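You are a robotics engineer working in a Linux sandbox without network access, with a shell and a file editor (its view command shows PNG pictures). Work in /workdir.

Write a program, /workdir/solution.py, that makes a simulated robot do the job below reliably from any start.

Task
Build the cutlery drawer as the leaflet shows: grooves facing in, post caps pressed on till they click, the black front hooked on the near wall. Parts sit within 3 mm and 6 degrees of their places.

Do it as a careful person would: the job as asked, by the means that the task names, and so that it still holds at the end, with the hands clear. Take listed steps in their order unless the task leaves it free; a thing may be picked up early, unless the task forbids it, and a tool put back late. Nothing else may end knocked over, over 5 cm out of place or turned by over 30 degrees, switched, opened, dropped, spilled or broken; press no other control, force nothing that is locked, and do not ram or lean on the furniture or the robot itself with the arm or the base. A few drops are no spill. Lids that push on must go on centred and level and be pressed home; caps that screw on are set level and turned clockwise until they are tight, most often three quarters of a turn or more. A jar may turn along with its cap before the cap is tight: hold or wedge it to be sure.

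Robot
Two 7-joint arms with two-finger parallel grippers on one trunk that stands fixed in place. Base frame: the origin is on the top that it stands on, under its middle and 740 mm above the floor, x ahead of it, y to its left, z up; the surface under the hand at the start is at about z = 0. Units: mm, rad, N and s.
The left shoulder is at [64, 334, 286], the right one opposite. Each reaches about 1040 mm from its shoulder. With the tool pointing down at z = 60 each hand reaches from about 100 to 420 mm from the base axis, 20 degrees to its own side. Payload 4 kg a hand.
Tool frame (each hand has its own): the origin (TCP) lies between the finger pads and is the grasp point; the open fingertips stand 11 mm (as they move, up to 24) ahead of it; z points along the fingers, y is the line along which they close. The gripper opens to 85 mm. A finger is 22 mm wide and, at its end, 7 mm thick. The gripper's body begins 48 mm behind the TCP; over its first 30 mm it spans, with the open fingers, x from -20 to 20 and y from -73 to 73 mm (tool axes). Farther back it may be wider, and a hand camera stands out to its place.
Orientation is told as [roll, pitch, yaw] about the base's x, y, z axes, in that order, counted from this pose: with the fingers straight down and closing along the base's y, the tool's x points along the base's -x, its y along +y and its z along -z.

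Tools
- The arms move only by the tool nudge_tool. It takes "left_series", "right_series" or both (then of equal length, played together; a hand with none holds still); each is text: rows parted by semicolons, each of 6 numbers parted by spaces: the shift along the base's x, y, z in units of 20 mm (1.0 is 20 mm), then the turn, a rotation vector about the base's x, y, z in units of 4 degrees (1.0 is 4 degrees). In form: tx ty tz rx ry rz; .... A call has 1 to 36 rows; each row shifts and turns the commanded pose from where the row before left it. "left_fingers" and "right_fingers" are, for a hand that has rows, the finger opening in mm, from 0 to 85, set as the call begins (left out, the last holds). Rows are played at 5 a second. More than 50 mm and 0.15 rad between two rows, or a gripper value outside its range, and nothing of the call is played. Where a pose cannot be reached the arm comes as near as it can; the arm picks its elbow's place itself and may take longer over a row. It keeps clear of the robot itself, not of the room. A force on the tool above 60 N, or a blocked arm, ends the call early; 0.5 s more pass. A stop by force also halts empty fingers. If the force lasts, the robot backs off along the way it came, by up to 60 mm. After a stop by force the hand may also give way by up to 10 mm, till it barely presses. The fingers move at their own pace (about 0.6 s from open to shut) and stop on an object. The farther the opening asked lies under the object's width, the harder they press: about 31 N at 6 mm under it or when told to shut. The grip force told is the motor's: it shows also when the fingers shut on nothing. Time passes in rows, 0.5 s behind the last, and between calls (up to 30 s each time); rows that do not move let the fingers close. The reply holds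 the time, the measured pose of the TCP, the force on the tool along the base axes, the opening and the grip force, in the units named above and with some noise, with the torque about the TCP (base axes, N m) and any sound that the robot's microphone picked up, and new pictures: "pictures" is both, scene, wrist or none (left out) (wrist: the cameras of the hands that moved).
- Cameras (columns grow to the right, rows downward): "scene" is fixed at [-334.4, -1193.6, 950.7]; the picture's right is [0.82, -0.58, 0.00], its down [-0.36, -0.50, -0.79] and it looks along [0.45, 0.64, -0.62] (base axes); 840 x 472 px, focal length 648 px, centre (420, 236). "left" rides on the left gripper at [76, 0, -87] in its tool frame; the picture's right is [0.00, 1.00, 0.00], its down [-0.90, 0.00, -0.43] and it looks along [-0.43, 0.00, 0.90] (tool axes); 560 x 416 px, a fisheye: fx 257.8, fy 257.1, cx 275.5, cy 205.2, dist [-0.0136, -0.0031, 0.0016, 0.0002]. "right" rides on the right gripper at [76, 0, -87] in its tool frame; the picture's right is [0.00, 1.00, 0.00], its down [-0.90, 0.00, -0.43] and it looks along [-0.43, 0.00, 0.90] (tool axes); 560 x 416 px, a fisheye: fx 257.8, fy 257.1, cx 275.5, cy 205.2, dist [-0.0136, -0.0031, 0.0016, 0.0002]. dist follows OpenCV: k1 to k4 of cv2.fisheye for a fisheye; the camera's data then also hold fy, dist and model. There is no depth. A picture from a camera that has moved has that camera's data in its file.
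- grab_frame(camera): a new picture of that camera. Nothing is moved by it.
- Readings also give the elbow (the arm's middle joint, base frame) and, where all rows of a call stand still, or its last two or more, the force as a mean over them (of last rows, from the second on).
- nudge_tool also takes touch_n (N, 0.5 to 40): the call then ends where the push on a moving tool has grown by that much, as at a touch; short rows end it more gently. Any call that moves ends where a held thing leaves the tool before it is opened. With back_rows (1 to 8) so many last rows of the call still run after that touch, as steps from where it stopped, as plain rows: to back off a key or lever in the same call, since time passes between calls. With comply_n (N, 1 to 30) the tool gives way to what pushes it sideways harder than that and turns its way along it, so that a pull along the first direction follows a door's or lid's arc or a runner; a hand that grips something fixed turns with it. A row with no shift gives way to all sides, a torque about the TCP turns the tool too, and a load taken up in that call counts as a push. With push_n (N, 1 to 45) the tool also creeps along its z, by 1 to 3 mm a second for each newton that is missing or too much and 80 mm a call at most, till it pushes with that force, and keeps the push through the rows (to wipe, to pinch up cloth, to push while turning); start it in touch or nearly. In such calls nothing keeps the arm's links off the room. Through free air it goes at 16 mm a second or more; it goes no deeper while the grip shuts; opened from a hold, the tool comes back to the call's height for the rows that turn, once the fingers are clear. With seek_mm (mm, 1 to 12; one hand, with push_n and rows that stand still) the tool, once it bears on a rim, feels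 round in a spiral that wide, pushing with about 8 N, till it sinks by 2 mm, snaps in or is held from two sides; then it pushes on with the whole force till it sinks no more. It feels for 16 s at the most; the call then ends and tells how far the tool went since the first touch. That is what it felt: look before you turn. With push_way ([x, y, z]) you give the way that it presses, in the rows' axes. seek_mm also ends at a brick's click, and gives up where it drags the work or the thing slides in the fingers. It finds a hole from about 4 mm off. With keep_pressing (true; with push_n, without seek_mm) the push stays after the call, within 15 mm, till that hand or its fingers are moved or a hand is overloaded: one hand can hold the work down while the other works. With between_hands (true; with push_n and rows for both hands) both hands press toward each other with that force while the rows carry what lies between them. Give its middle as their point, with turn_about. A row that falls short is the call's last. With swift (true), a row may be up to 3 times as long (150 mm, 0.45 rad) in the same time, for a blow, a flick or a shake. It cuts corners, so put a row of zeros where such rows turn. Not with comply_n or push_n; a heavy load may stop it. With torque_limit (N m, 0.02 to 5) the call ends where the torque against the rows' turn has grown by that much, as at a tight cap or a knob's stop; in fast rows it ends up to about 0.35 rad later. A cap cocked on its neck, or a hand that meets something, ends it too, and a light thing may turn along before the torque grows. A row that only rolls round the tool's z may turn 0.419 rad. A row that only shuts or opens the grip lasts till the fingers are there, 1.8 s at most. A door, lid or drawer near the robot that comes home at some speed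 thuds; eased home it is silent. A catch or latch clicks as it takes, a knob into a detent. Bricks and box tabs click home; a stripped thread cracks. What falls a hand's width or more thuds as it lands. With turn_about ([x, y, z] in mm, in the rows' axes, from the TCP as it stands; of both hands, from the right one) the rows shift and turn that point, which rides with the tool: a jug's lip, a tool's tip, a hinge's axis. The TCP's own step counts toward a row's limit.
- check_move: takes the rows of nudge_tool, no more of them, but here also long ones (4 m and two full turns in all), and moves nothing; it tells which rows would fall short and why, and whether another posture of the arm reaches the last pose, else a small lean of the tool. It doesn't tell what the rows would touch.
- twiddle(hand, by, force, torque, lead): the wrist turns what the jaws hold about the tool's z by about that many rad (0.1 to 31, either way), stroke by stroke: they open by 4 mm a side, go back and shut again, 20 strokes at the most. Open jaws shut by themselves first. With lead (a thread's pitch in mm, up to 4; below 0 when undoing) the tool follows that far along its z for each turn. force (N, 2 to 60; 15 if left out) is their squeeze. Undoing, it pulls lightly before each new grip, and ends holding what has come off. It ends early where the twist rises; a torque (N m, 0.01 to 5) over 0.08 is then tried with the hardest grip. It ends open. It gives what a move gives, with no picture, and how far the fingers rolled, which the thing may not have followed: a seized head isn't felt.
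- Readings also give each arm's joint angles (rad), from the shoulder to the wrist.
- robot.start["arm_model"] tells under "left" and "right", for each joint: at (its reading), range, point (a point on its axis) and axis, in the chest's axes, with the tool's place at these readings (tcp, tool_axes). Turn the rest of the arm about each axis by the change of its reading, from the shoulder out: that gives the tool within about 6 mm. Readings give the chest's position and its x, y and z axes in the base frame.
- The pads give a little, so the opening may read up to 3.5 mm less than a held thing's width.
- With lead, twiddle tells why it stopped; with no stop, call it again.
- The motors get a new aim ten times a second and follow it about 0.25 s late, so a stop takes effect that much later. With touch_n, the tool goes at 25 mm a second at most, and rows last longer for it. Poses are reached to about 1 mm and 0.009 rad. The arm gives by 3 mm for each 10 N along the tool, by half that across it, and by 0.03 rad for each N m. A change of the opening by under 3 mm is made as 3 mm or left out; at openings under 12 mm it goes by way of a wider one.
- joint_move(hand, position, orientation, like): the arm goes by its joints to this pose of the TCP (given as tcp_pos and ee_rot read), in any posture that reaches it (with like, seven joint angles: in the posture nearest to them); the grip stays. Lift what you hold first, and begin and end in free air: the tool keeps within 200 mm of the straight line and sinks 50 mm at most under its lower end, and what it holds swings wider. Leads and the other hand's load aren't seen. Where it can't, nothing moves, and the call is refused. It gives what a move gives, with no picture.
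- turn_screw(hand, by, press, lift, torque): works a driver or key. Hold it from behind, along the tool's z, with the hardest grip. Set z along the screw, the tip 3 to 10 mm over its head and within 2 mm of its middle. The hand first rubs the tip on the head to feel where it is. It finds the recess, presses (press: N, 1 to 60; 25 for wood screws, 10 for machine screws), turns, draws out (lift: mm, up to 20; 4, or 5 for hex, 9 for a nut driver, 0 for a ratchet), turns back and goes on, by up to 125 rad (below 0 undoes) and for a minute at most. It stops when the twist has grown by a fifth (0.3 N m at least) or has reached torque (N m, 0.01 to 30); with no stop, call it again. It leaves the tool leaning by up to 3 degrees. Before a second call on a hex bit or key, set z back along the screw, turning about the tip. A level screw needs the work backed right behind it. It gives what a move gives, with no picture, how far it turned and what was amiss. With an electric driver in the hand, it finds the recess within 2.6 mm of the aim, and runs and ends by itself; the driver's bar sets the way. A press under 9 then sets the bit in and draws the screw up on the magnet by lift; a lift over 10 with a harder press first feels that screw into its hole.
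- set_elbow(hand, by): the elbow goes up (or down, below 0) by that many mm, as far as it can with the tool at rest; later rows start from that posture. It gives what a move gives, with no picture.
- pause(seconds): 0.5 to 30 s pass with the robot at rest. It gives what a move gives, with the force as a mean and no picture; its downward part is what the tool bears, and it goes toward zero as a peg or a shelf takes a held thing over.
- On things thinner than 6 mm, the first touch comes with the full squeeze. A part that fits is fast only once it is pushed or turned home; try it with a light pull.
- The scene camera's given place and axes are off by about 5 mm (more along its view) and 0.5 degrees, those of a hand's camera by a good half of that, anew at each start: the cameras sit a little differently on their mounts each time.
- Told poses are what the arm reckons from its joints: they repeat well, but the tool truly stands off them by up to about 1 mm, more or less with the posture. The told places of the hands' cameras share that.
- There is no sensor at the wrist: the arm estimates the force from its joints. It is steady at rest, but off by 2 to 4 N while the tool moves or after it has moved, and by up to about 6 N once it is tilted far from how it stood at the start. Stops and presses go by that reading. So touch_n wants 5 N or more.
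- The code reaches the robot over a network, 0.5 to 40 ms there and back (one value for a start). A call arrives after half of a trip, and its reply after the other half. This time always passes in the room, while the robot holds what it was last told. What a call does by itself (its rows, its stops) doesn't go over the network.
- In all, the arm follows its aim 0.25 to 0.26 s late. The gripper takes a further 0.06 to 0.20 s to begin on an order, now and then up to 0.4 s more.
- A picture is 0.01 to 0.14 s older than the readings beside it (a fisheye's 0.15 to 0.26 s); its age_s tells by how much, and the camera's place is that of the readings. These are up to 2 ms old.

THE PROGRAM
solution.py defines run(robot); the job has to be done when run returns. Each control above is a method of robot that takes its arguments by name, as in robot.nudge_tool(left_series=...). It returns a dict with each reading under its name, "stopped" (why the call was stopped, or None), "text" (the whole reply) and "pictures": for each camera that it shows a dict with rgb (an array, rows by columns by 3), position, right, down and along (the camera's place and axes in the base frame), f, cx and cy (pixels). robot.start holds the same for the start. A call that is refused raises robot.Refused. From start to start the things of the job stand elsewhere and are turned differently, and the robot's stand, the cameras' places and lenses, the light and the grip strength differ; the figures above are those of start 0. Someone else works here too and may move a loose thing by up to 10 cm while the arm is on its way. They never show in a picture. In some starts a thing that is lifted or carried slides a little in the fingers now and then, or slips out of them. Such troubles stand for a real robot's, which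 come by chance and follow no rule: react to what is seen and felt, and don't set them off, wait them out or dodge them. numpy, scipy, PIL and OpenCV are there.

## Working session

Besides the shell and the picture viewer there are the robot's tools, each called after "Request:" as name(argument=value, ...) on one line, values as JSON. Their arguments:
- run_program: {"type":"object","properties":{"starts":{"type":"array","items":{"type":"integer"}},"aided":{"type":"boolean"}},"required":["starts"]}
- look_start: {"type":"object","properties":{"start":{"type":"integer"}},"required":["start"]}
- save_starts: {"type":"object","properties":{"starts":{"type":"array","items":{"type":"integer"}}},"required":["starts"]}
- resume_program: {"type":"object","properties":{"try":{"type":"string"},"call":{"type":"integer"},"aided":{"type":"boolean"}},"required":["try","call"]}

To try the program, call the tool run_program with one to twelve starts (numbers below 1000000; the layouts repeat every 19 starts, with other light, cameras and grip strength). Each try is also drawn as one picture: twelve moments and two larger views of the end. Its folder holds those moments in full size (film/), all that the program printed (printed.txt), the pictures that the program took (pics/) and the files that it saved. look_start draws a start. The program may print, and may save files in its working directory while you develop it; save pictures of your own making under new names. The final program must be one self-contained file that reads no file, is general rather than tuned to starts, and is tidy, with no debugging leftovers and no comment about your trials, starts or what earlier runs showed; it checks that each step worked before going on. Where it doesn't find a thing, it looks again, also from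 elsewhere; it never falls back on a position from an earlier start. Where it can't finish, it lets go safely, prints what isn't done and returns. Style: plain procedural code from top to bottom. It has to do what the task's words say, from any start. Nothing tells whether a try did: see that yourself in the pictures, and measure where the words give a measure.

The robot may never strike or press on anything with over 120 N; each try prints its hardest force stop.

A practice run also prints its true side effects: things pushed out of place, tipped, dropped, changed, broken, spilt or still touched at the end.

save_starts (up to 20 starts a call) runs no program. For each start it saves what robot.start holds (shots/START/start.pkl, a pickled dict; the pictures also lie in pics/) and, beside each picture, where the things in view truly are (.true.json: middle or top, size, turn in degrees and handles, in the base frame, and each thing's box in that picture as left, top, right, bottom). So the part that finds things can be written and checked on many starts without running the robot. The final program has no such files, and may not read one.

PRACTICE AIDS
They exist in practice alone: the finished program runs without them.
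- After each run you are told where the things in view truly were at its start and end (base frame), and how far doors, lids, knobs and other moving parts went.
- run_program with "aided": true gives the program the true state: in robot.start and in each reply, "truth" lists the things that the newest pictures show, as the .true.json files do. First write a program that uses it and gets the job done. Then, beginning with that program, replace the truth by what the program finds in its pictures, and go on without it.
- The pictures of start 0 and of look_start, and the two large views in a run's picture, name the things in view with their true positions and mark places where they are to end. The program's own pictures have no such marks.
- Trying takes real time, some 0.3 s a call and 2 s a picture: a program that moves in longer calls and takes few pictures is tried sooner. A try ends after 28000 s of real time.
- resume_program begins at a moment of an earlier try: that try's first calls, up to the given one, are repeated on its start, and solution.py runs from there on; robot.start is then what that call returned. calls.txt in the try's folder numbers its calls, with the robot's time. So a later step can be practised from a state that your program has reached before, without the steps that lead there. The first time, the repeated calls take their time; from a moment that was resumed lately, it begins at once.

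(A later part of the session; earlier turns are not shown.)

```bash
cd /workdir && cat src/30_search.py
```

```text
# ---------------------------------------------------------------- finding things in pictures

TINTS = {  # log(red/green), log(blue/green) and log(green) against the white plate: mean, spread
    "pale": ((0.13, -0.27, 0.0), (0.15, 0.13, 0.35)),
    "brown": ((0.42, -0.33, -1.05), (0.14, 0.20, 0.50)),
    "black": ((-0.02, 0.05, -1.1), (0.08, 0.09, 0.70)),
    "teal": ((-0.62, 0.04, -0.6), (0.24, 0.14, 0.70)),
    "white": ((0.0, -0.02, -0.1), (0.07, 0.09, 0.40))}


def tints(view):
    red, green, blue = cv2.split(np.log(cv2.GaussianBlur(view.rgb, (0, 0), 0.7) / cell.white[view.hand] + 0.02))
    return np.dstack([red - green, blue - green, green])


def likeness(view, colour):
    mean, spread = TINTS[colour]
    return np.exp(-0.5 * (((tints(view) - mean) / spread) ** 2).sum(2)).astype(np.float32)


def level_grid(origin, counts, step):
    """Points on the level plane around the origin; rows run along its x."""
    x, y = np.meshgrid(*[(np.arange(n) - (n - 1) / 2) * step for n in counts], indexing="ij")
    return apply(origin, np.stack([x, y, 0 * x], -1))


def spot_drawer(view):
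    """The score and pose of the best white plate of the drawer's size with darker bench all round."""
    white = view.rgb.min(2) / np.percentile(view.rgb.min(2), 97)
    best = (-1.0, None)
    for yaw in np.arange(-42, 43, 3) * DEG:
        points = level_grid(pose(*view.tool[:2, 3], FLOOR, rz=yaw), (150, 220), 4.0)
        shown = visible(view, points.reshape(-1, 3)).reshape(150, 220)
        plan = np.where(shown, np.minimum(sample(white, project(view, points)), 0.8), 0.4)
        sides = [np.roll(strip, side * (half - 1), axis) - np.roll(strip, side * (half + 2), axis)
                 for axis, half, strip in ((0, 25, cv2.blur(plan, (51, 3))), (1, 35, cv2.blur(plan, (3, 31))))
                 for side in (-1, 1)]
        score = np.min(sides, 0) + np.mean(sides, 0)
        peak = np.unravel_index(score.argmax(), score.shape)
        if score[peak] > best[0]:
            best = score[peak], pose(*points[peak][:2], rz=yaw)
    return best


def plan_of(colour, views, points):
    """How much the points have this colour, judged most by the views from straight above."""
    total, weights = 0.4e-6, 1e-6  # what no view shows stays undecided
    for view in views:
        ray = view.camera[:3, 3] - points
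        distance = np.linalg.norm(ray, axis=-1)
        weight = (ray[..., 2] / distance) ** 4 * (200 / distance) ** 2
        weight[weight < 0.004] = 0
        weight[weight > 0] *= visible(view, points[weight > 0])
        total, weights = total + weight * sample(likeness(view, colour), project(view, points)), weights + weight
    return (total / weights).astype(np.float32)


def top_pattern(form, yaw, step):
    """Weights that sum a plan over the form's top face, less its border and what is beyond a board's ends."""
    length, width = form.size[:2] / 2
    count = int((length + 26) / step) * 2 + 1
    x, y, _ = np.abs(level_grid(pose(rz=-yaw), (count, count), step)).transpose(2, 0, 1)
    outside = np.hypot(x, y) - length if form is CAP else np.maximum(x - length, y - width)
    if form is BIN:
        outside = np.abs(outside + 1.5) - 1.5
    areas = [(1, np.clip(0.5 - outside / step, 0, 1)), (-1, (outside > 2) & (outside < 7))]
    if length > 5 * width:
        areas.append((-0.8, (np.abs(x - length - 14) < 10) & (y < width)))
    return sum(weight * area / area.sum() for weight, area in areas)


def spot(form, views, origin, extent, step=2.0):
    """What looks like the form in an area around the origin, each with its score."""
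    points = level_grid(at_height(origin, form.size[2] + 2), [int(e / step) for e in extent], step)
    plan = plan_of(form.colour, views, points)
    yaws = [0.0] if form is CAP else np.linspace(0, np.pi, 2 * int(form.size[0] / 4), endpoint=False)
    best, best_yaw = np.full(plan.shape, -1.0), np.zeros(plan.shape)
    for yaw in yaws:
        score = cv2.filter2D(plan, -1, top_pattern(form, yaw, step), borderType=cv2.BORDER_CONSTANT)
        best_yaw[score > best] = yaw
        best = np.maximum(best, score)
    peaks = (best >= cv2.dilate(best, np.ones((9, 9)))) & (best > 0.25)
    return [Part(form, pose(*point[:2], 2, rz=heading(origin) + yaw), score)
            for score, point, yaw in zip(best[peaks], points[peaks], best_yaw[peaks])]


def leaflet_edge(views):
    """For places along the drawer's y, how far behind its middle the white of the leaflets begins."""
    points = level_grid(at_height(cell.drawer @ pose(165), 0), (20, 330), 4.0)
    white = cv2.blur(plan_of("white", views, points), (9, 1)) > 0.35
    first = np.where(white.any(0), white.argmax(0), len(white))
    return apply(np.linalg.inv(cell.drawer), points[0])[:, 1], minimum_filter1d(125 + 4 * first, 41)


def assembly(drawer):
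    """The bottom and all that is built on it, as shapes and poses."""
    return [(BOTTOM, drawer)] + [(form, drawer @ local) for form, local in cell.built]


def scenery(but=None):
    return assembly(cell.drawer) + [(part.form, part.at) for part in cell.loose if part is not but]


def overlaps(part, form, at):
    """Whether the part, seen from above, covers some of another thing."""
    length, width = part.form.size[:2] / 2
    points = apply(between(at, part.at), box_points([(-length, length, -width, width, 0, 0)], 4))
    return (np.abs(points[:, :2]) < form.size[:2] / 2 - 3 * (form is CAP)).all(1).any()


def take_stock(views, wanted, origin, extent):
    """Adds the likeliest loose parts in an area to the stock, one for each of the wanted forms."""
    wanted = list(wanted)
    finds = [part for form in FORMS if form in wanted for part in spot(form, views, origin, extent)]
    for part in sorted(finds, key=lambda part: -part.score):
        taken = [(BOTTOM, cell.drawer)] + [(other.form, other.at) for other in cell.loose]
        if part.form in wanted and not any(overlaps(part, *other) for other in taken):
            wanted.remove(part.form)
            cell.loose.append(part)
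            measure(part, sorted(views, key=lambda view: np.linalg.norm(view.camera[:3, 3] - part.at[:3, 3]))[:2])


def outline_found(form, edges, found):
    """How well the outline of the form's top was found, 0 to 1."""
    top = edges[:, 0, 2] > form.size[2] - 0.1
    ends = top & (np.abs(edges[:, 0, 0]) > form.size[0] / 2 - 0.6)
    shares = [found[part].sum() / (part.sum() + 1) for part in (top, top if form is CAP else ends)]
    return np.sqrt(shares[0] * shares[1])


def grooves_seen(form, at, views):
    """How much darker a wall's top is at its grooves than across from them."""
    marks = np.array([[(x + dx, y, form.size[2]) for x in form.cuts for dx in (-1.5, 0, 1.5)] for y in (3.2, -3.2)])
    darker = 0.0
    for view in views:
        points = apply(at, marks)
        shown = visible(view, points[0]) & visible(view, points[1])
        light = np.log(sample(view.rgb[..., 1], project(view, points)) + 5)
        darker += ((light[1] - light[0]) * shown).mean()
    return darker


def measure(part, views):
    """Fits a standing part to the views and finds which way it faces. Returns how well it fits."""
    form, others, fits = part.form, scenery(part), []
    turns = (0, np.pi) if form is FRONT or form.cuts else (0,)
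    for turn, foot in itertools.product(turns, (0,) if form in (BIN, CAP) else (0, RACK)):
        start = at_height(part.at, foot) @ pose(rz=turn)
        values, edges, found = settle(
            lambda v: [(view, form, start @ pose(*v[:3], rz=v[3]), others) for view in views],
            np.zeros(4), (5, 5, 0.7, 0 if form is CAP else 0.06), (8, 5, 3, 2, 1.5))
        at, quality = start @ pose(*values[:3], rz=values[3]), outline_found(form, edges, found)
        right_way = not form.cuts or grooves_seen(form, at, views) > 0
        fits.append((right_way + quality + 2 * found.sum() / (len(found) + 1), quality, at))
    _, quality, part.at = max(fits, key=lambda fit: fit[0])
    return quality


def find_near(part, view):
    """Finds a part again in a close view. Returns whether it is there."""
    others = [(other.form, other.at) for other in cell.loose if other is not part] + [(BOTTOM, cell.drawer)]
    finds = [find for find in spot(part.form, [view], part.at, part.form.size[:2] + 200)
             if not any(overlaps(find, *other) for other in others)]
    before = part.at
    for find in sorted(finds, key=lambda find: np.linalg.norm(find.at[:2, 3] - before[:2, 3]) / 300 - find.score)[:3]:
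        part.at = find.at
        quality = measure(part, [view])
        trace("near", find.score, quality)
        if quality > 0.55:
            return True
    part.at = before
    return False
```

```bash
cd /workdir && cat src/40_arms.py
```

```text
# ---------------------------------------------------------------- what the arms can reach

UPPER_ARM, FOREARM, WRIST = 421.0, 314.0, 309.0
CAMERA = np.array([76.0, 0.0, -87.0])  # in the tool's frame
HIGH = 330.0  # a height of the TCP that clears all that stands on the bench


def posture(hand, tool):
    """Elbow, wrist, the wrist's bend and the last joint's angle, with the elbow up."""
    shoulder, along = cell.shoulder[hand], tool[:3, 2]
    wrist = tool[:3, 3] - WRIST * along
    span = np.linalg.norm(wrist - shoulder)
    out = (wrist - shoulder) / span
    cosine = np.clip((UPPER_ARM ** 2 + span ** 2 - FOREARM ** 2) / (2 * UPPER_ARM * span), -1, 1)
    elbow = shoulder + UPPER_ARM * (out * cosine + unit((0, 0, 1) - out * out[2]) * np.sqrt(1 - cosine ** 2))
    forearm = unit(wrist - elbow) @ tool[:3, :3]
    return elbow, wrist, np.arccos(forearm[2]), np.arctan2(forearm[1], forearm[0])


def box_points(boxes, spacing):
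    grids = [np.meshgrid(*[np.linspace(box[k], box[k + 1], int((box[k + 1] - box[k]) / spacing) + 2)
                           for k in (0, 2, 4)]) for box in boxes]
    return np.concatenate([np.stack(grid, -1).reshape(-1, 3) for grid in grids])


def hand_points(width):
    """Points of the fingers, their links, the gripper, its camera and the wrist."""
    lead, half = finger_lead(width), width / 2
    fingers = box_points([(-11, 11, half, half + 7, lead - 30, lead)], 6)
    links = box_points([(-18, 18, half, half + 22, lead - 58, lead - 40),
                        (-20, 20, 25, 60 + width / 7, -90, -48)], 14)
    body = box_points([(-36, 36, -36, 36, -300, -70), (55, 98, -22, 22, -125, -76),
                       (40, 82, -45, 45, -200, -155)], 24)
    return np.concatenate([fingers, fingers * (1, -1, 1), links, links * (1, -1, 1), body])


def strain(hand, tool, points):
    """0 for an easy pose, more towards the arm's limits, and infinite where the arm cannot
    take it or would bring the points (in the tool's frame) near the robot or the leaflets."""
    elbow, wrist, bend, twist = posture(hand, tool)
    span = np.linalg.norm(wrist - cell.shoulder[hand])
    if not (252 < span < 727 and 0.25 < bend < 1.9):
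        return np.inf
    points = apply(tool, points)
    forearm = np.linspace(elbow, wrist, 6)
    for other, shoulder in cell.shoulder.items():
        room = np.where(points[:, 2] < 120, 54, 66 if other == hand else 80)
        if (np.linalg.norm(points[:, :2] - shoulder[:2], axis=1) < room).any():
            return np.inf
    if (np.linalg.norm(points[:, :2], axis=1) < 55).any() or (np.linalg.norm(forearm[:, :2], axis=1) < 100).any():
        return np.inf  # the mast between the arms
    if cell.drawer is not None:
        local = apply(np.linalg.inv(cell.drawer), points)
        room = np.interp(local[:, 1], *cell.leaflets) + np.minimum(0.45 * local[:, 2], 60)
        if ((local[:, 2] < 285) & (local[:, 0] > room)).any():
            return np.inf  # the leaflets that stand behind the drawer
    return max(0, 285 - span) / 30 + max(0, span - 600) / 100 + max(0, abs(twist) - 2.3) * 3


def easy(hand, tool, points):
    """The strain of a pose to stop at: the last joint must be off its stop there."""
    return strain(hand, tool, points) if abs(posture(hand, tool)[3]) < 2.8 else np.inf


def yaw_and_lean(tool):
    """Splits the tool's orientation into a turn about the vertical and a lean from it."""
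    x, y, z, w = Rotation.from_matrix(tool[:3, :3] @ DOWN[:3, :3]).as_quat()
    yaw = 2 * np.arctan2(z, w)
    return yaw, unpose(pose(rz=-yaw) @ tool @ DOWN)[3:]


def leg(start, end, turns):
    """Poses on the straight way to the end, one for each row, with so many extra full turns."""
    (yaw, lean), (end_yaw, end_lean) = yaw_and_lean(start), yaw_and_lean(end)
    turn = wrap(end_yaw - yaw) + 2 * np.pi * turns
    shift = end[:3, 3] - start[:3, 3]
    rows = int(max(np.linalg.norm(shift) / 42, np.hypot(turn, np.linalg.norm(end_lean - lean)) / 0.13)) + 1
    return [pose(*(start[:3, 3] + t * shift), rz=yaw + t * turn) @ pose(0, 0, 0, *(lean + t * (end_lean - lean))) @ DOWN
            for t in np.arange(1, rows + 1) / rows]


def route(hand, stops, points):
    """A way through the stops that keeps clear and keeps the last joint in range, or None."""
    way = [cell.aim[hand]]
    joint = cell.reading[hand + "_joint angles"][6] * cell.twist_sign[hand]
    for stop in stops:
        for turns in (0, 1, -1):
            poses = leg(way[-1], stop, turns)
            twists = np.unwrap([posture(hand, p)[3] for p in [way[-1]] + poses])
            twists += 2 * np.pi * np.round((joint - twists[0]) / (2 * np.pi))
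            if np.abs(twists[1:]).max() < max(2.95, abs(twists[0]) + 0.02):
                break
        else:
            return None
        if not all(np.isfinite(strain(hand, p, points)) for p in poses[:-1]):
            return None
        way, joint = way + poses, twists[-1]
    return way[1:]


# ---------------------------------------------------------------- moving

def note(reply):
    cell.reading.update({key: value for key, value in reply.items() if key != "pictures"})
    return reply


def measured(hand):
    tool = pose(*cell.reading[hand + "_tcp_pos"])
    tool[:3, :3] = Rotation.from_euler("xyz", cell.reading[hand + "_ee_rot"]).as_matrix() @ np.diag([-1, 1, -1])
    return tool


def opening(hand):
    return cell.reading[hand + "_width"]


def play(hand, poses, fingers=None, **options):
    """Moves the hand's aim through the poses. Returns why it was stopped, or None."""
    if fingers is not None:
        options[hand + "_fingers"] = float(fingers)
    for first in range(0, len(poses), 36):
        way = [cell.aim[hand]] + list(poses[first:first + 36])
        rows = [np.r_[(b[:3, 3] - a[:3, 3]) / 20, unpose(b @ np.linalg.inv(a))[3:] / (4 * DEG)]
                for a, b in zip(way, way[1:])]
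        options[hand + "_series"] = "; ".join(" ".join("%.5f" % value for value in row) for row in rows)
        stopped = note(cell.robot.nudge_tool(**options))["stopped"]
        cell.aim[hand] = way[-1]
        if stopped:
            cell.aim[hand] = measured(hand)
            return stopped
    return None


def anchor(hand):
    """In free air: brings the reckoned aim to within the arm's smallest step of where the hand is."""
    tool, limit = measured(hand), np.repeat([0.35, 0.003], 3)
    cell.aim[hand] = tool @ pose(*np.clip(unpose(between(tool, cell.aim[hand])), -limit, limit))


def steps(start, end, length):
    """Poses on a short straight way, so many mm apart."""
    change = unpose(between(start, end))
    count = int(max(np.linalg.norm(change[:3]) / length, np.linalg.norm(change[3:]) / 0.1)) + 1
    return [start @ pose(*(change * k / count)) for k in range(1, count + 1)]


def glide(hand, tool, length=25.0, fingers=None, **options):
    return play(hand, steps(cell.aim[hand], tool, length), fingers, **options)


def park_pose(hand):
    side = np.sign(cell.shoulder[hand][1])
    return pose(*(cell.shoulder[hand][:2] + (180, 270 * side)), HIGH, rz=side) @ DOWN


def detours(hand, tool, points):
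    """Stops on the way to a pose: up, across and down; first straight and low, then round and high."""
    here, base = cell.aim[hand], cell.shoulder[hand][:2]
    level = 100 - min(apply(p, points)[:, 2].min() - p[2, 3] for p in (here, tool))
    outward = unit((here[:2, 3] + tool[:2, 3]) / 2 - base)
    hubs = [] if cell.drawer is None else [cell.drawer[:2, 3]]
    for height in (level, level + 70, max(HIGH, level + 205)):
        start, end = (at_height(p, max(p[2, 3], height)) for p in (here, tool))
        for hub in [None] + hubs + [base + 330 * outward, base + 480 * outward]:
            turn = [] if hub is None else [pose(*(hub - p[:2, 3])) @ p for p in (start, end)]
            stops = [start] + turn + [end, tool]
            yield [b for a, b in zip([here] + stops, stops) if np.abs(a - b).max() > 1e-6] or [tool]


def travel(hand, tool, load=None, fingers=None):
    """Takes the hand, with the points of its load, through free air to a pose."""
    other = HANDS[hand == "left"]
    if not cell.parked[other]:
        cell.parked[hand] = True
        park(other)
    points = hand_points(opening(hand) if fingers is None else max(opening(hand), fingers))
    if load is not None:
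        points = np.concatenate([points, load])
    way = next(filter(None, (route(hand, stops, points) for stops in detours(hand, tool, points))), None)
    if way is None:
        raise Trouble("the %s hand finds no clear way" % hand)
    cell.parked[hand] = False
    stopped = play(hand, way + [tool], fingers)
    miss = unpose(between(tool, measured(hand)))
    anchor(hand)
    if stopped or np.linalg.norm(miss[:3]) > 5 or np.linalg.norm(miss[3:]) > 0.04:
        raise Trouble("the %s hand did not get there (%s)" % (hand, stopped or "it fell short"))


def park(hand):
    travel(hand, park_pose(hand))
    cell.parked[hand] = True


def look(hand):
    """A picture from the hand's camera, with the hand at rest."""
    picture = cell.robot.grab_frame(camera=hand)["pictures"][hand]
    return make_view(hand, picture, measured(hand), opening(hand))


def wake(robot):
    """Takes in the robot's state and lifts both hands clear."""
    model = robot.start["arm_model"]
    cell.robot, cell.reading, cell.drawer, cell.leaflets = robot, {}, None, ([0], [125])
    note(robot.start)
    chest = np.array(robot.start["chest position"])
    cell.shoulder = {h: chest + (*model[h]["point"][0][:2], model[h]["point"][1][2]) for h in HANDS}
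    cell.twist_sign = {h: -np.sign(np.dot(model[h]["axis"][6], model[h]["tool_axes"][2])) for h in HANDS}
    cell.mount = {h: np.eye(4) for h in HANDS}
    cell.aim = {h: measured(h) for h in HANDS}
    cell.parked = {h: True for h in HANDS}
    for hand in HANDS:
        glide(hand, at_height(cell.aim[hand], max(HIGH, cell.aim[hand][2, 3])))
```

```bash
cd /workdir && cat src/50_steps.py; cat dev/rec.py dev/lg.sh dev/ed.py dev/ds.py
```

```text
# ---------------------------------------------------------------- getting to know the bench

def viewpoint(hand, point, height, yaws):
    """The easiest pose that has the hand's camera over the point, or as near to that as the arm can."""
    points, outward = hand_points(85), unit(point[:2] - cell.shoulder[hand][:2])
    for shift in (0, 30, -30, 60, -60, 100, -100, 150, -150, 200, -200):
        tools = [pose(*(point[:2] + shift * outward), height, rz=yaw) @ pose(-25) @ DOWN for yaw in yaws]
        costs = [easy(hand, tool, points) + 0.1 * abs(wrap(heading(tool) - heading(cell.aim[hand]))) for tool in tools]
        if np.isfinite(min(costs)):
            return tools[int(np.argmin(costs))]
    raise Trouble("the %s hand cannot look there" % hand)


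def nearest_hand(point):
    return min(HANDS, key=lambda hand: np.linalg.norm(point[:2] - cell.shoulder[hand][:2]))


def look_over(hand, point, height, yaws=np.arange(8) * np.pi / 4):
    travel(hand, viewpoint(hand, point, height, yaws), fingers=85)
    return look(hand)


def find_drawer():
    """Finds the drawer's bottom from high up and returns the views taken."""
    views = []
    for x, y in ((365, 250), (365, 480), (520, 200)):
        for hand in HANDS[::-1]:
            cell.parked = dict.fromkeys(HANDS, True)
            views.append(look_over(hand, np.array([x, y * np.sign(cell.shoulder[hand][1])]), 400, [0]))
        cell.parked = dict.fromkeys(HANDS, False)
        score, drawer = max((spot_drawer(view) for view in views[-2:]), key=lambda find: find[0])
        if score > 0.55:
            cell.drawer = drawer
            return views
    raise Trouble("the drawer's bottom was not found")


def calibrate(hand, views):
    """Finds how the hand's camera truly sits, and its white, from views of the drawer's bottom."""
    def arrange(values):
        for view in views:
            view.camera = view.told @ pose(*values[:6])
        return [(view, BOTTOM, cell.drawer @ pose(*values[6:9], rz=values[9]), ()) for view in near]

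    near = [view for view in views if np.linalg.norm(view.tool[:2, 3] - cell.drawer[:2, 3]) < 600]
    values, _, found = settle(arrange, np.zeros(10), (3, 3, 4, 0.007, 0.007, 0.007, 8, 8, 1, 0.05), (8, 5, 3, 2, 1.5))
    if found.mean() < 0.5:
        raise Trouble("the %s camera does not make out the drawer's bottom" % hand)
    cell.mount[hand], cell.drawer = pose(*values[:6]), arrange(values)[0][2]
    plate = apply(cell.drawer, box_points([(-70, 70, -110, 110, FLOOR, FLOOR)], 10))
    cell.white[hand] = np.median([np.median(sample(view.rgb, project(view, plate[visible(view, plate)])), 0)
                                  for view in near if visible(view, plate).sum() > 100], 0)


def survey():
    """Looks over the drawer and round it with both hands, and takes stock of the loose parts."""
    views = find_drawer()
    spots = apply(cell.drawer, [(0, -440, 0), (-110, -290, 0), (-180, -80, 0), (-180, 90, 0), (-90, 325, 0), (50, 325, 0)])
    for hand in HANDS[::-1]:
        for point in spots:
            if nearest_hand(point) == hand and point[1] < cell.drawer[1, 3]:
                views.append(look_over(hand, point, 240, [0]))
        for yaw, height in ((np.pi / 2, 215), (0, 130), (-np.pi / 2, 215)):
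            views.append(look_over(hand, cell.drawer[:3, 3], height, [heading(cell.drawer) + yaw]))
        for point in spots:
            if nearest_hand(point) == hand and point[1] >= cell.drawer[1, 3]:
                views.append(look_over(hand, point, 240, [0]))
        calibrate(hand, [view for view in views if view.hand == hand])
    cell.leaflets = leaflet_edge(views)
    take_stock(views, [form for form, _ in SEATS], cell.drawer @ pose(-100, -40), (620, 1300))


# ---------------------------------------------------------------- choosing a grip

SEATS = [  # the leaflet's steps in order, in the drawer's frame
    (LONG_WALL, pose(90, 0, FLOOR, rz=np.pi / 2)), (LONG_WALL, pose(-90, 0, FLOOR, rz=-np.pi / 2)),
    (SHORT_WALL, pose(0, 130, FLOOR, rz=np.pi)), (SHORT_WALL, pose(0, -130, FLOOR)),
    (LONG_DIVIDER, pose(0, 0, FLOOR, rz=np.pi / 2)),
    *[(CROSS_DIVIDER, pose(0, y, FLOOR)) for y in GROOVES],
    (BIN, pose(-44, 32, FLOOR)), (BIN, pose(44, -32, FLOOR)),
    *[(CAP, pose(x, y, RIM)) for x, y in POSTS],
    (FRONT, pose(-110, 0, 7, rz=-np.pi / 2))]


def handling(depth, spare, offsets, turns, rims):
    return SimpleNamespace(depth=depth, spare=spare, offsets=offsets, turns=turns, rims=rims)


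# For each form: how far down the fingertips take it, how much wider they open, where along it they may
# take it, in how many turns it fits its seat, and the heights at which its foot meets something to enter.
HANDLING = {
    LONG_WALL: handling(30, 18, (0, 18, -18), 1, (RIM,)),
    SHORT_WALL: handling(30, 18, (0, 18, -18), 1, (RIM,)),
    LONG_DIVIDER: handling(24, 20, (0, 25, -25), 2, (RIM,)),
    CROSS_DIVIDER: handling(24, 20, (20, -20), 2, (RIM, 54, 33)),
    BIN: handling(12, 16, (0,), 2, (RIM, 54)),
    CAP: handling(12, 16, (0,), 12, (80,)),
    FRONT: handling(12, 20, (0, 15, -15, 30, -30), 1, (21,))}


def viewing_height(form):
    """How far above its grip the hand has all of a part in view."""
    return 65 + form.size[0] / 6


def grips(form):
    """Tool poses in the part's frame, each with a cost."""
    way, width = HANDLING[form], form.size[1]
    turns = np.arange(0, 360, 15 if form is CAP else 180) * DEG
    for offset, turn, tilt in itertools.product(way.offsets, turns, (0, 5, -5, 9, -9, 16, -16, 24, -24, 32, -32)):
        tips = pose(offset, 0, form.size[2] - way.depth + 11 * abs(np.sin(tilt * DEG)), rz=turn)
        yield abs(offset) / 40 + abs(tilt) / 8, tips @ pose(ry=tilt * DEG) @ DOWN @ pose(z=-finger_lead(width))


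def bumps(tool, points, things):
    """Whether the points of a hand that comes straight down to this pose meet one of the things."""
    points = apply(tool, points)
    points = points[points[:, 2] < 95]
    return any(inside(form.boxes if form is not CAP else np.array([[-12, 12, -12, 12, 0, 15]]),
                      apply(np.linalg.inv(at), points), 1.5).any()
               for form, at in things if np.linalg.norm(at[:2, 3] - tool[:2, 3]) < 330)


def plan_grip(part, seat):
    """The hand, the grip and the turn of the seat that are easiest both at the part and at the seat."""
    form, way = part.form, HANDLING[part.form]
    wide, plans = hand_points(form.size[1] + way.spare), []
    hull = wide[::7]
    seats = [seat @ pose(rz=2 * np.pi * k / way.turns) for k in range(way.turns)]
    for hand, (cost, grip) in itertools.product(HANDS, grips(form)):
        cost += easy(hand, part.at @ grip, hull) + 0.3 * cell.parked[hand]
        cost += 0.1 * abs(wrap(heading(part.at @ grip) - heading(cell.aim[hand])))
        if np.isfinite(cost):
            for turned in seats:
                tool = cell.drawer @ turned @ grip
                twist = abs(posture(hand, tool)[3] - posture(hand, part.at @ grip)[3])
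                plans.append((cost + easy(hand, tool, hull) + 0.08 * twist, hand, grip, turned))
    for cost, hand, grip, turned in sorted(plans, key=lambda plan: plan[0]):
        ends = (part.at @ grip, scenery(part)), (cell.drawer @ turned @ grip, assembly(cell.drawer))
        if np.isfinite(cost) and all(np.isfinite(easy(hand, raised(tool, up), wide)) and not bumps(raised(tool, up), wide, things)
                                     for tool, things in ends for up in (0, 25, viewing_height(form))):
            return hand, grip, turned
    raise Trouble("no grip takes the %s to its place" % form.name)


# ---------------------------------------------------------------- picking up

def search_again(part):
    """Looks round where a part was last seen, and takes stock there anew."""
    centre = part.at[:3, 3]
    views = [look_over(nearest_hand(centre), centre + shift, 230) for shift in ((0, 45, 0), (0, -45, 0))]
    cell.loose = [other for other in cell.loose if np.linalg.norm(other.at[:2, 3] - centre[:2]) > 60]
    take_stock(views, missing(), pose(*centre[:2]), (560, 560))


def missing():
    """The forms of the parts that are neither built in nor in stock."""
    forms = [form for form, _ in SEATS[len(cell.built):]]
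    for part in cell.loose:
        forms.remove(part.form)
    return forms


def pick_up(form, seat):
    """Takes a part of this form and lifts it. Returns the hand, the part's pose in it and the seat's turn."""
    way, width = HANDLING[form], form.size[1]
    for _ in range(8):
        parts = [part for part in cell.loose if part.form is form]
        if not parts:
            raise Trouble("no %s was found" % form.name)
        part = min(parts, key=lambda part: np.linalg.norm(part.at[:2, 3] - (cell.drawer @ seat)[:2, 3]))
        hand, grip, turned = plan_grip(part, seat)
        above = raised(part.at @ grip, viewing_height(form))
        travel(hand, above, fingers=max(45, width + way.spare))
        if not find_near(part, look(hand)):
            search_again(part)
            continue
        trace("pre", form.name, hand, np.round(unpose(part.at), 2), np.round(unpose(between(DOWN, grip)), 2))
        chosen, grip, turned = plan_grip(part, seat)
        change = unpose(between(above, raised(part.at @ grip, viewing_height(form))))
        if chosen != hand or np.linalg.norm(change[:3]) > 15 or np.linalg.norm(change[3:]) > 0.2:
            continue
        tool = part.at @ grip
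        play(hand, steps(cell.aim[hand], raised(tool, 60), 25) + steps(raised(tool, 60), raised(tool, way.depth + 4), 25), width + way.spare)
        anchor(hand)
        if not glide(hand, tool, 5, touch_n=7):
            play(hand, [cell.aim[hand]] * 3, max(0, width - 8))
            held = between(measured(hand), part.at)
            if abs(opening(hand) - width) < 3.6:
                cell.loose.remove(part)
                if not play(hand, steps(tool, raised(tool, 20), 7) + steps(raised(tool, 20), raised(tool, 100), 27)):
                    return hand, held, turned
        raise Trouble("the grip failed")
    raise Trouble("the %s could not be taken" % form.name)


# ---------------------------------------------------------------- fitting a part

def sight(hand, form, held):
    """Measures the drawer and the held part in one picture. Returns the part's pose in the hand."""
    view = look(hand)
    values, _, found = settle(
        lambda v: [(view, form, view.tool @ pose(*v) @ held, ())],
        np.zeros(6), (3, 1, 1.5, 0.003, 0.01, 0.008), (10, 6, 3, 2, 1.5))
    trace("held", np.round(values[:3], 2), np.round(values[3:] / DEG, 2), len(found), round(found.mean(), 2))
    held = pose(*values) @ held
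    sight_drawer(view, [(form, view.tool @ held)])
    return held


def sight_drawer(view, others):
    """Measures the drawer anew, so that it is known as this view sees it."""
    def arrange(values):
        things = assembly(cell.drawer @ pose(*values))
        return [(view, form, at, [other for other in things + others if other[1] is not at]) for form, at in things]

    values, _, found = settle(arrange, np.zeros(6), (2, 2, 1, 0.002, 0.002, 0.008), (5, 3, 2, 1.5))
    trace("drawer", np.round(values[:3], 2), np.round(values[3:] / DEG, 2), len(found), round(found.mean(), 2))
    cell.drawer = cell.drawer @ pose(*values)


def gaps(boxes, points):
    """The level distance of each point from the nearest box at its height; negative inside."""
    outside = np.maximum(boxes[:, 0::2] - points[:, None], points[:, None] - boxes[:, 1::2])
    level = np.hypot(*np.maximum(outside[..., :2], 0).transpose(2, 0, 1)) + np.minimum(outside[..., :2].max(2), 0)
    return np.where(outside[..., 2] < -1, level, 99).min(1)


def roomiest(form, seat, foot):
    """The pose over the seat, with the foot at this height, that leaves the most room to what is built."""
    start = at_height(seat, foot)
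    if form is CAP:
        return start

    def rooms(values):
        at = start @ pose(*values[:2], rz=values[2] / form.size[0] * 2)
        return [np.r_[gaps(other.boxes, apply(between(local, at), form.edges[mine, 0])),
                      gaps(form.boxes, apply(between(at, local), other.edges[theirs, 0]))] for other, local, mine, theirs in near]

    near = []
    for other, local in assembly(np.eye(4)):
        mine = gaps(other.boxes, apply(between(local, start), form.edges[:, 0])) < 3.5
        theirs = gaps(form.boxes, apply(between(start, local), other.edges[:, 0])) < 3.5
        near.append((other, local, mine, theirs))
    best = minimize(lambda v: np.log(np.exp(-2 * np.concatenate(rooms(v))).sum() + 1e-3) + 0.02 * v @ v, np.zeros(3), method="Powell",
                    options={"xtol": 0.02, "ftol": 1e-3}).x
    trace("room", foot, np.round(best, 2), np.round(np.concatenate(rooms(best) + [[9]]).min(), 2))
    return start @ pose(*best[:2], rz=best[2] / form.size[0] * 2)


def wiggle(form, at, drop, size):
    """Poses of a part that feels its way down by so much, in small circles."""
    turns = np.arange(1, 13) * 2.4
    swing = 0 if form is CAP else 0.8 * size / form.size[0]
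    poses = [raised(at, -drop * min(1, (k + 1) / 9)) @ pose(size * np.cos(t), size * np.sin(t), rz=swing * np.sin(1.7 * t))
             for k, t in enumerate(turns)]
    return poses + [raised(at, -drop)] * 2


def ease_in(hand, form, held, seat):
    """Lowers the held part into its seat, past one rim after the other."""
    def tool(local):
        return cell.drawer @ local @ np.linalg.inv(held)

    def foot():
        return between(cell.drawer, measured(hand) @ held)[2, 3]

    for rim in HANDLING[form].rims:
        entry = at_height(roomiest(form, seat, rim - 5), rim + 2)
        glide(hand, tool(entry), 5, touch_n=12)
        if rim >= RIM:
            anchor(hand)
            glide(hand, tool(entry))
        trace("at rim", rim, np.round(unpose(between(cell.drawer @ entry, measured(hand) @ held)), 3))
        for size in (0.8, 1.3, 2.0):
            play(hand, [tool(local) for local in wiggle(form, entry if size < 1 else raised(entry, -2.5), 5.5 if size < 1 else 3, size)])
            trace("wiggled", size, round(foot() - rim, 2), np.round(unpose(between(cell.drawer @ entry, measured(hand) @ held))[3:] / DEG, 2))
            if foot() < rim - 2.2:
                break
    end = roomiest(form, seat, seat[2, 3])
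    glide(hand, tool(raised(end, 4)), 5, touch_n=12)
    glide(hand, tool(raised(end, -9 if form is CAP else -2.5)), 2, touch_n=35 if form is CAP else 10)
    trace("seated", round(foot() - seat[2, 3], 2))
    return end


def fit_part(form, seat):
    hand, held, seat = pick_up(form, seat)
    load = apply(held, form.edges[::5, 0])
    hover = at_height(seat, 94 if form in (CAP, FRONT) else 82)
    travel(hand, cell.drawer @ hover @ np.linalg.inv(held), load)
    held = sight(hand, form, held)
    end = ease_in(hand, form, held, seat)
    tool = cell.drawer @ end @ np.linalg.inv(held)
    play(hand, [tool] * 3, form.size[1] + HANDLING[form].spare)
    glide(hand, raised(tool, 40), 14)
    glide(hand, raised(tool, viewing_height(form)), fingers=max(45, opening(hand)))
    view = look(hand)
    sight_drawer(view, [(form, cell.drawer @ end)])
    values, edges, found = settle(lambda v: [(view, form, cell.drawer @ end @ pose(*v), assembly(cell.drawer))],
                                  np.zeros(6), (1.5, 1.5, 1.5, 0.005, 0.005, 0.01), (5, 3, 2, 1.5))
    trace("built", np.round(values[:3], 2), np.round(values[3:] / DEG, 2), len(found), round(found.mean(), 2), round(outline_found(form, edges, found), 2))
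    cell.built.append((form, end @ pose(*values[:2], rz=values[5])))


def run(robot):
    wake(robot)
    cell.built, cell.loose, cell.white = [], [], {}
    try:
        survey()
        for form, seat in SEATS:
            fit_part(form, seat)
    except Trouble as trouble:
        print("Not done:", trouble)
    for hand in HANDS:
        park(hand)


# ======== development harness (not part of the final program) ========
import pickle as _pk, time as _tm, os as _os, re as _re
_make_view = make_view
_N = [0]
def _state():
    return dict(mount=dict(cell.mount), drawer=cell.drawer, white=dict(getattr(cell, 'white', {})), aim=dict(cell.aim), parked=dict(cell.parked),
                built=[(FORMS.index(f), l) for f, l in getattr(cell, 'built', [])], loose=[(FORMS.index(p.form), p.at) for p in getattr(cell, 'loose', [])],
                leaflets=cell.leaflets, shoulder=cell.shoulder, twist_sign=cell.twist_sign)
def make_view(hand, picture, tool, width):
    _N[0] += 1
    ok, png = cv2.imencode('.png', np.asarray(picture['rgb']))
    import sys
    f = sys._getframe(2)
    _pk.dump(dict(hand=hand, picture={**{k: v for k, v in picture.items() if k != 'rgb'}, 'png': png}, tool=tool, width=width,
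                  mount=cell.mount[hand], drawer=cell.drawer, tag=f.f_code.co_name, t=cell.reading['time_s'], state=_state(),
                  held=f.f_locals.get('held'), end=f.f_locals.get('end'), form=getattr(f.f_locals.get('form'), 'name', None)), open('v%03d.pkl' % _N[0], 'wb'))
    log('  view', _N[0], f.f_code.co_name)
    v = _make_view(hand, picture, tool, width); v.n = _N[0]
    return v
_LOG = open('log.txt', 'w')
def log(*a): print(*a, file=_LOG); _LOG.flush()
def trace(*a): log('#', *[round(float(x), 2) if isinstance(x, (float, np.floating)) else x for x in a])
np.set_printoptions(suppress=True, linewidth=200)
_play = play
def play(hand, poses, fingers=None, **options):
    want = poses[-1]
    r = _play(hand, poses, fingers, **options)
    m = measured(hand); R = cell.reading
    extra = [l for l in R['text'].split('\n') if l.strip() and not l.startswith(('left', 'right', 'time', 'chest'))]
    log('  %5.1f' % R['time_s'], hand[0], len(poses), 'to', np.round(want[:3, 3], 1), 'err', np.round(m[:3, 3] - want[:3, 3], 1), np.round(unpose(m @ np.linalg.inv(want))[3:] / DEG, 1),
        'F', R[hand + '_ft_force'], 'M', R[hand + '_moment'], 'w', R[hand + '_width'], options or '', [e[:130] for e in extra] or '')
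    return r
_fit_part = fit_part
def fit_part(form, seat):
    log('=====', len(cell.built), form.name, cell.reading['time_s'])
    _pk.dump(_state(), open('s%02d.pkl' % len(cell.built), 'wb'))
    return _fit_part(form, seat)
#!/bin/bash
# usage: lg.sh run [from-regex]
sed -n "/${2:-=====}/,\$p" /workdir/runs/$1/log.txt | cut -c1-${3:-230}
def rep(f,old,new,cnt=1):
    p='/workdir/src/'+f if not f.startswith('/') else p0(f); s=open(p).read()
    assert s.count(old)>=1,('not found',f,old[:60])
    assert cnt==0 or s.count(old)==cnt,('ambiguous',f,old[:60],s.count(old))
    open(p,'w').write(s.replace(old,new))
def p0(f): return f
def between_rep(f,a,b,new):
    p='/workdir/src/'+f; s=open(p).read(); i=s.index(a); j=s.index(b,i+1) if b else len(s)
    open(p,'w').write(s[:i]+new+s[j:])
S,V,F,A,T='10_shapes.py','20_vision.py','30_search.py','40_arms.py','50_steps.py'
# offline dataset access
import sys,pickle,glob,os,time
sys.path.insert(0,'/workdir/dev')
for f in sorted(glob.glob('/workdir/src/[1-9]*.py')): exec(compile(open(f).read(),f,'exec'))
from vw import save,up,grid,gam
cell.mount={h:np.eye(4) for h in HANDS}; cell.drawer=None
def loadv(f,mount=None):
    d=pickle.load(open(f,'rb')); p=dict(d['picture']); p['rgb']=cv2.imdecode(p['png'],cv2.IMREAD_COLOR)
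    if mount=='saved': cell.mount[d['hand']]=d['mount']
    v=make_view(d['hand'],p,d['tool'],d['width']); v.tag=d['tag']; v.u8=p['rgb']; v.file=f; v.d=d; v.n=int(f[-7:-4]); return v
def views(run,mount=None): return [loadv(f,mount) for f in sorted(glob.glob(f'/workdir/runs/{run}/v[0-9]*.pkl'))]
def truth(run): return pickle.load(open(f'/workdir/runs/{run}/truth.pkl','rb'))
RUNS=['007_start0','007_start5']+['009_start%d'%k for k in (1,2,4,7,12,15,16,17)]
FORM={'long drawer wall':LONG_WALL,'short drawer wall':SHORT_WALL,'long divider':LONG_DIVIDER,'cross divider':CROSS_DIVIDER,'drawer bin':BIN,'post cap':CAP,'hook-on drawer front':FRONT}
def true_pose(t):
    f=FORM[t['name']]; c=t['centre']; z=t['foot_top_z'][0]; y=t['yaw']*DEG
    if f is BIN: return pose(c[0],c[1],z,rz=y+np.pi/2)
    if f is FRONT: return pose(c[0],c[1],z,rz=y)@pose(0,3.5)
    if f in (LONG_WALL,SHORT_WALL): return pose(c[0],c[1],z,rz=y+np.pi)
    return pose(c[0],c[1],z,rz=y)
def true_things(run):
    T=truth(run); out=[]
    for t in T['things']:
        if t['name'] in FORM:
            p=true_pose(t)
            if not any(f is FORM[t['name']] and np.linalg.norm(q[:3,3]-p[:3,3])<5 for f,q in out): out.append((FORM[t['name']],p))
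    return T['D'],out
def calviews(run):
    M=pickle.load(open('/workdir/dev/mounts.pkl','rb'))
    for h in HANDS: cell.mount[h]=M[run,h]
    return views(run)
def draw(v,things,s=2,crop=None,g=0.7,others=None):
    im=gam(up(v.u8,s),g).copy()
    for f,at in things:
        e=edges_in_view(v,f,at,[o for o in (things if others is None else others) if o[1] is not at])
        for u in project(v,apply(at,e[:,0])): cv2.circle(im,(int(round((u[0]+.5)*s-.5)),int(round((u[1]+.5)*s-.5))),0 if s<3 else 1,(255,0,255),-1)
    if crop: im=im[crop[1]*s:crop[3]*s,crop[0]*s:crop[2]*s]
    return im
def setwhite(V,D):
    cell.white={}
    for h in HANDS:
        v=[v for v in V if v.hand==h and v.tag=='cal'][0]
        P=apply(D,box_points([(-70,70,-110,110,12.2,12.3)],10)); ok=visible(v,P)
        cell.white[h]=np.median(sample(v.rgb,project(v,P[ok])),0)
WANT=[LONG_WALL]*2+[SHORT_WALL]*2+[LONG_DIVIDER]+[CROSS_DIVIDER]*3+[BIN]*2+[CAP]*4+[FRONT]
np.set_printoptions(suppress=True, linewidth=200)
def trace(*a): print('#',*[round(float(x), 2) if isinstance(x, (float, np.floating)) else x for x in a])
def restore(s):
    for k,v in s.items(): setattr(cell,k,v)
    cell.built=[(FORMS[i],l) for i,l in s['built']]; cell.loose=[Part(FORMS[i],a) for i,a in s['loose']]
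def getv(run,n):
    v=loadv(f'/workdir/runs/{run}/v%03d.pkl'%n,'saved'); restore(v.d['state']); return v
def surveyviews(run):
    restore(pickle.load(open(f'/workdir/runs/{run}/s00.pkl','rb')))
    return [v for v in (loadv(f) for f in sorted(glob.glob(f'/workdir/runs/{run}/v[0-9]*.pkl'))[:19]) if v.tag=='look_over' and not v.d['state']['loose']]
```

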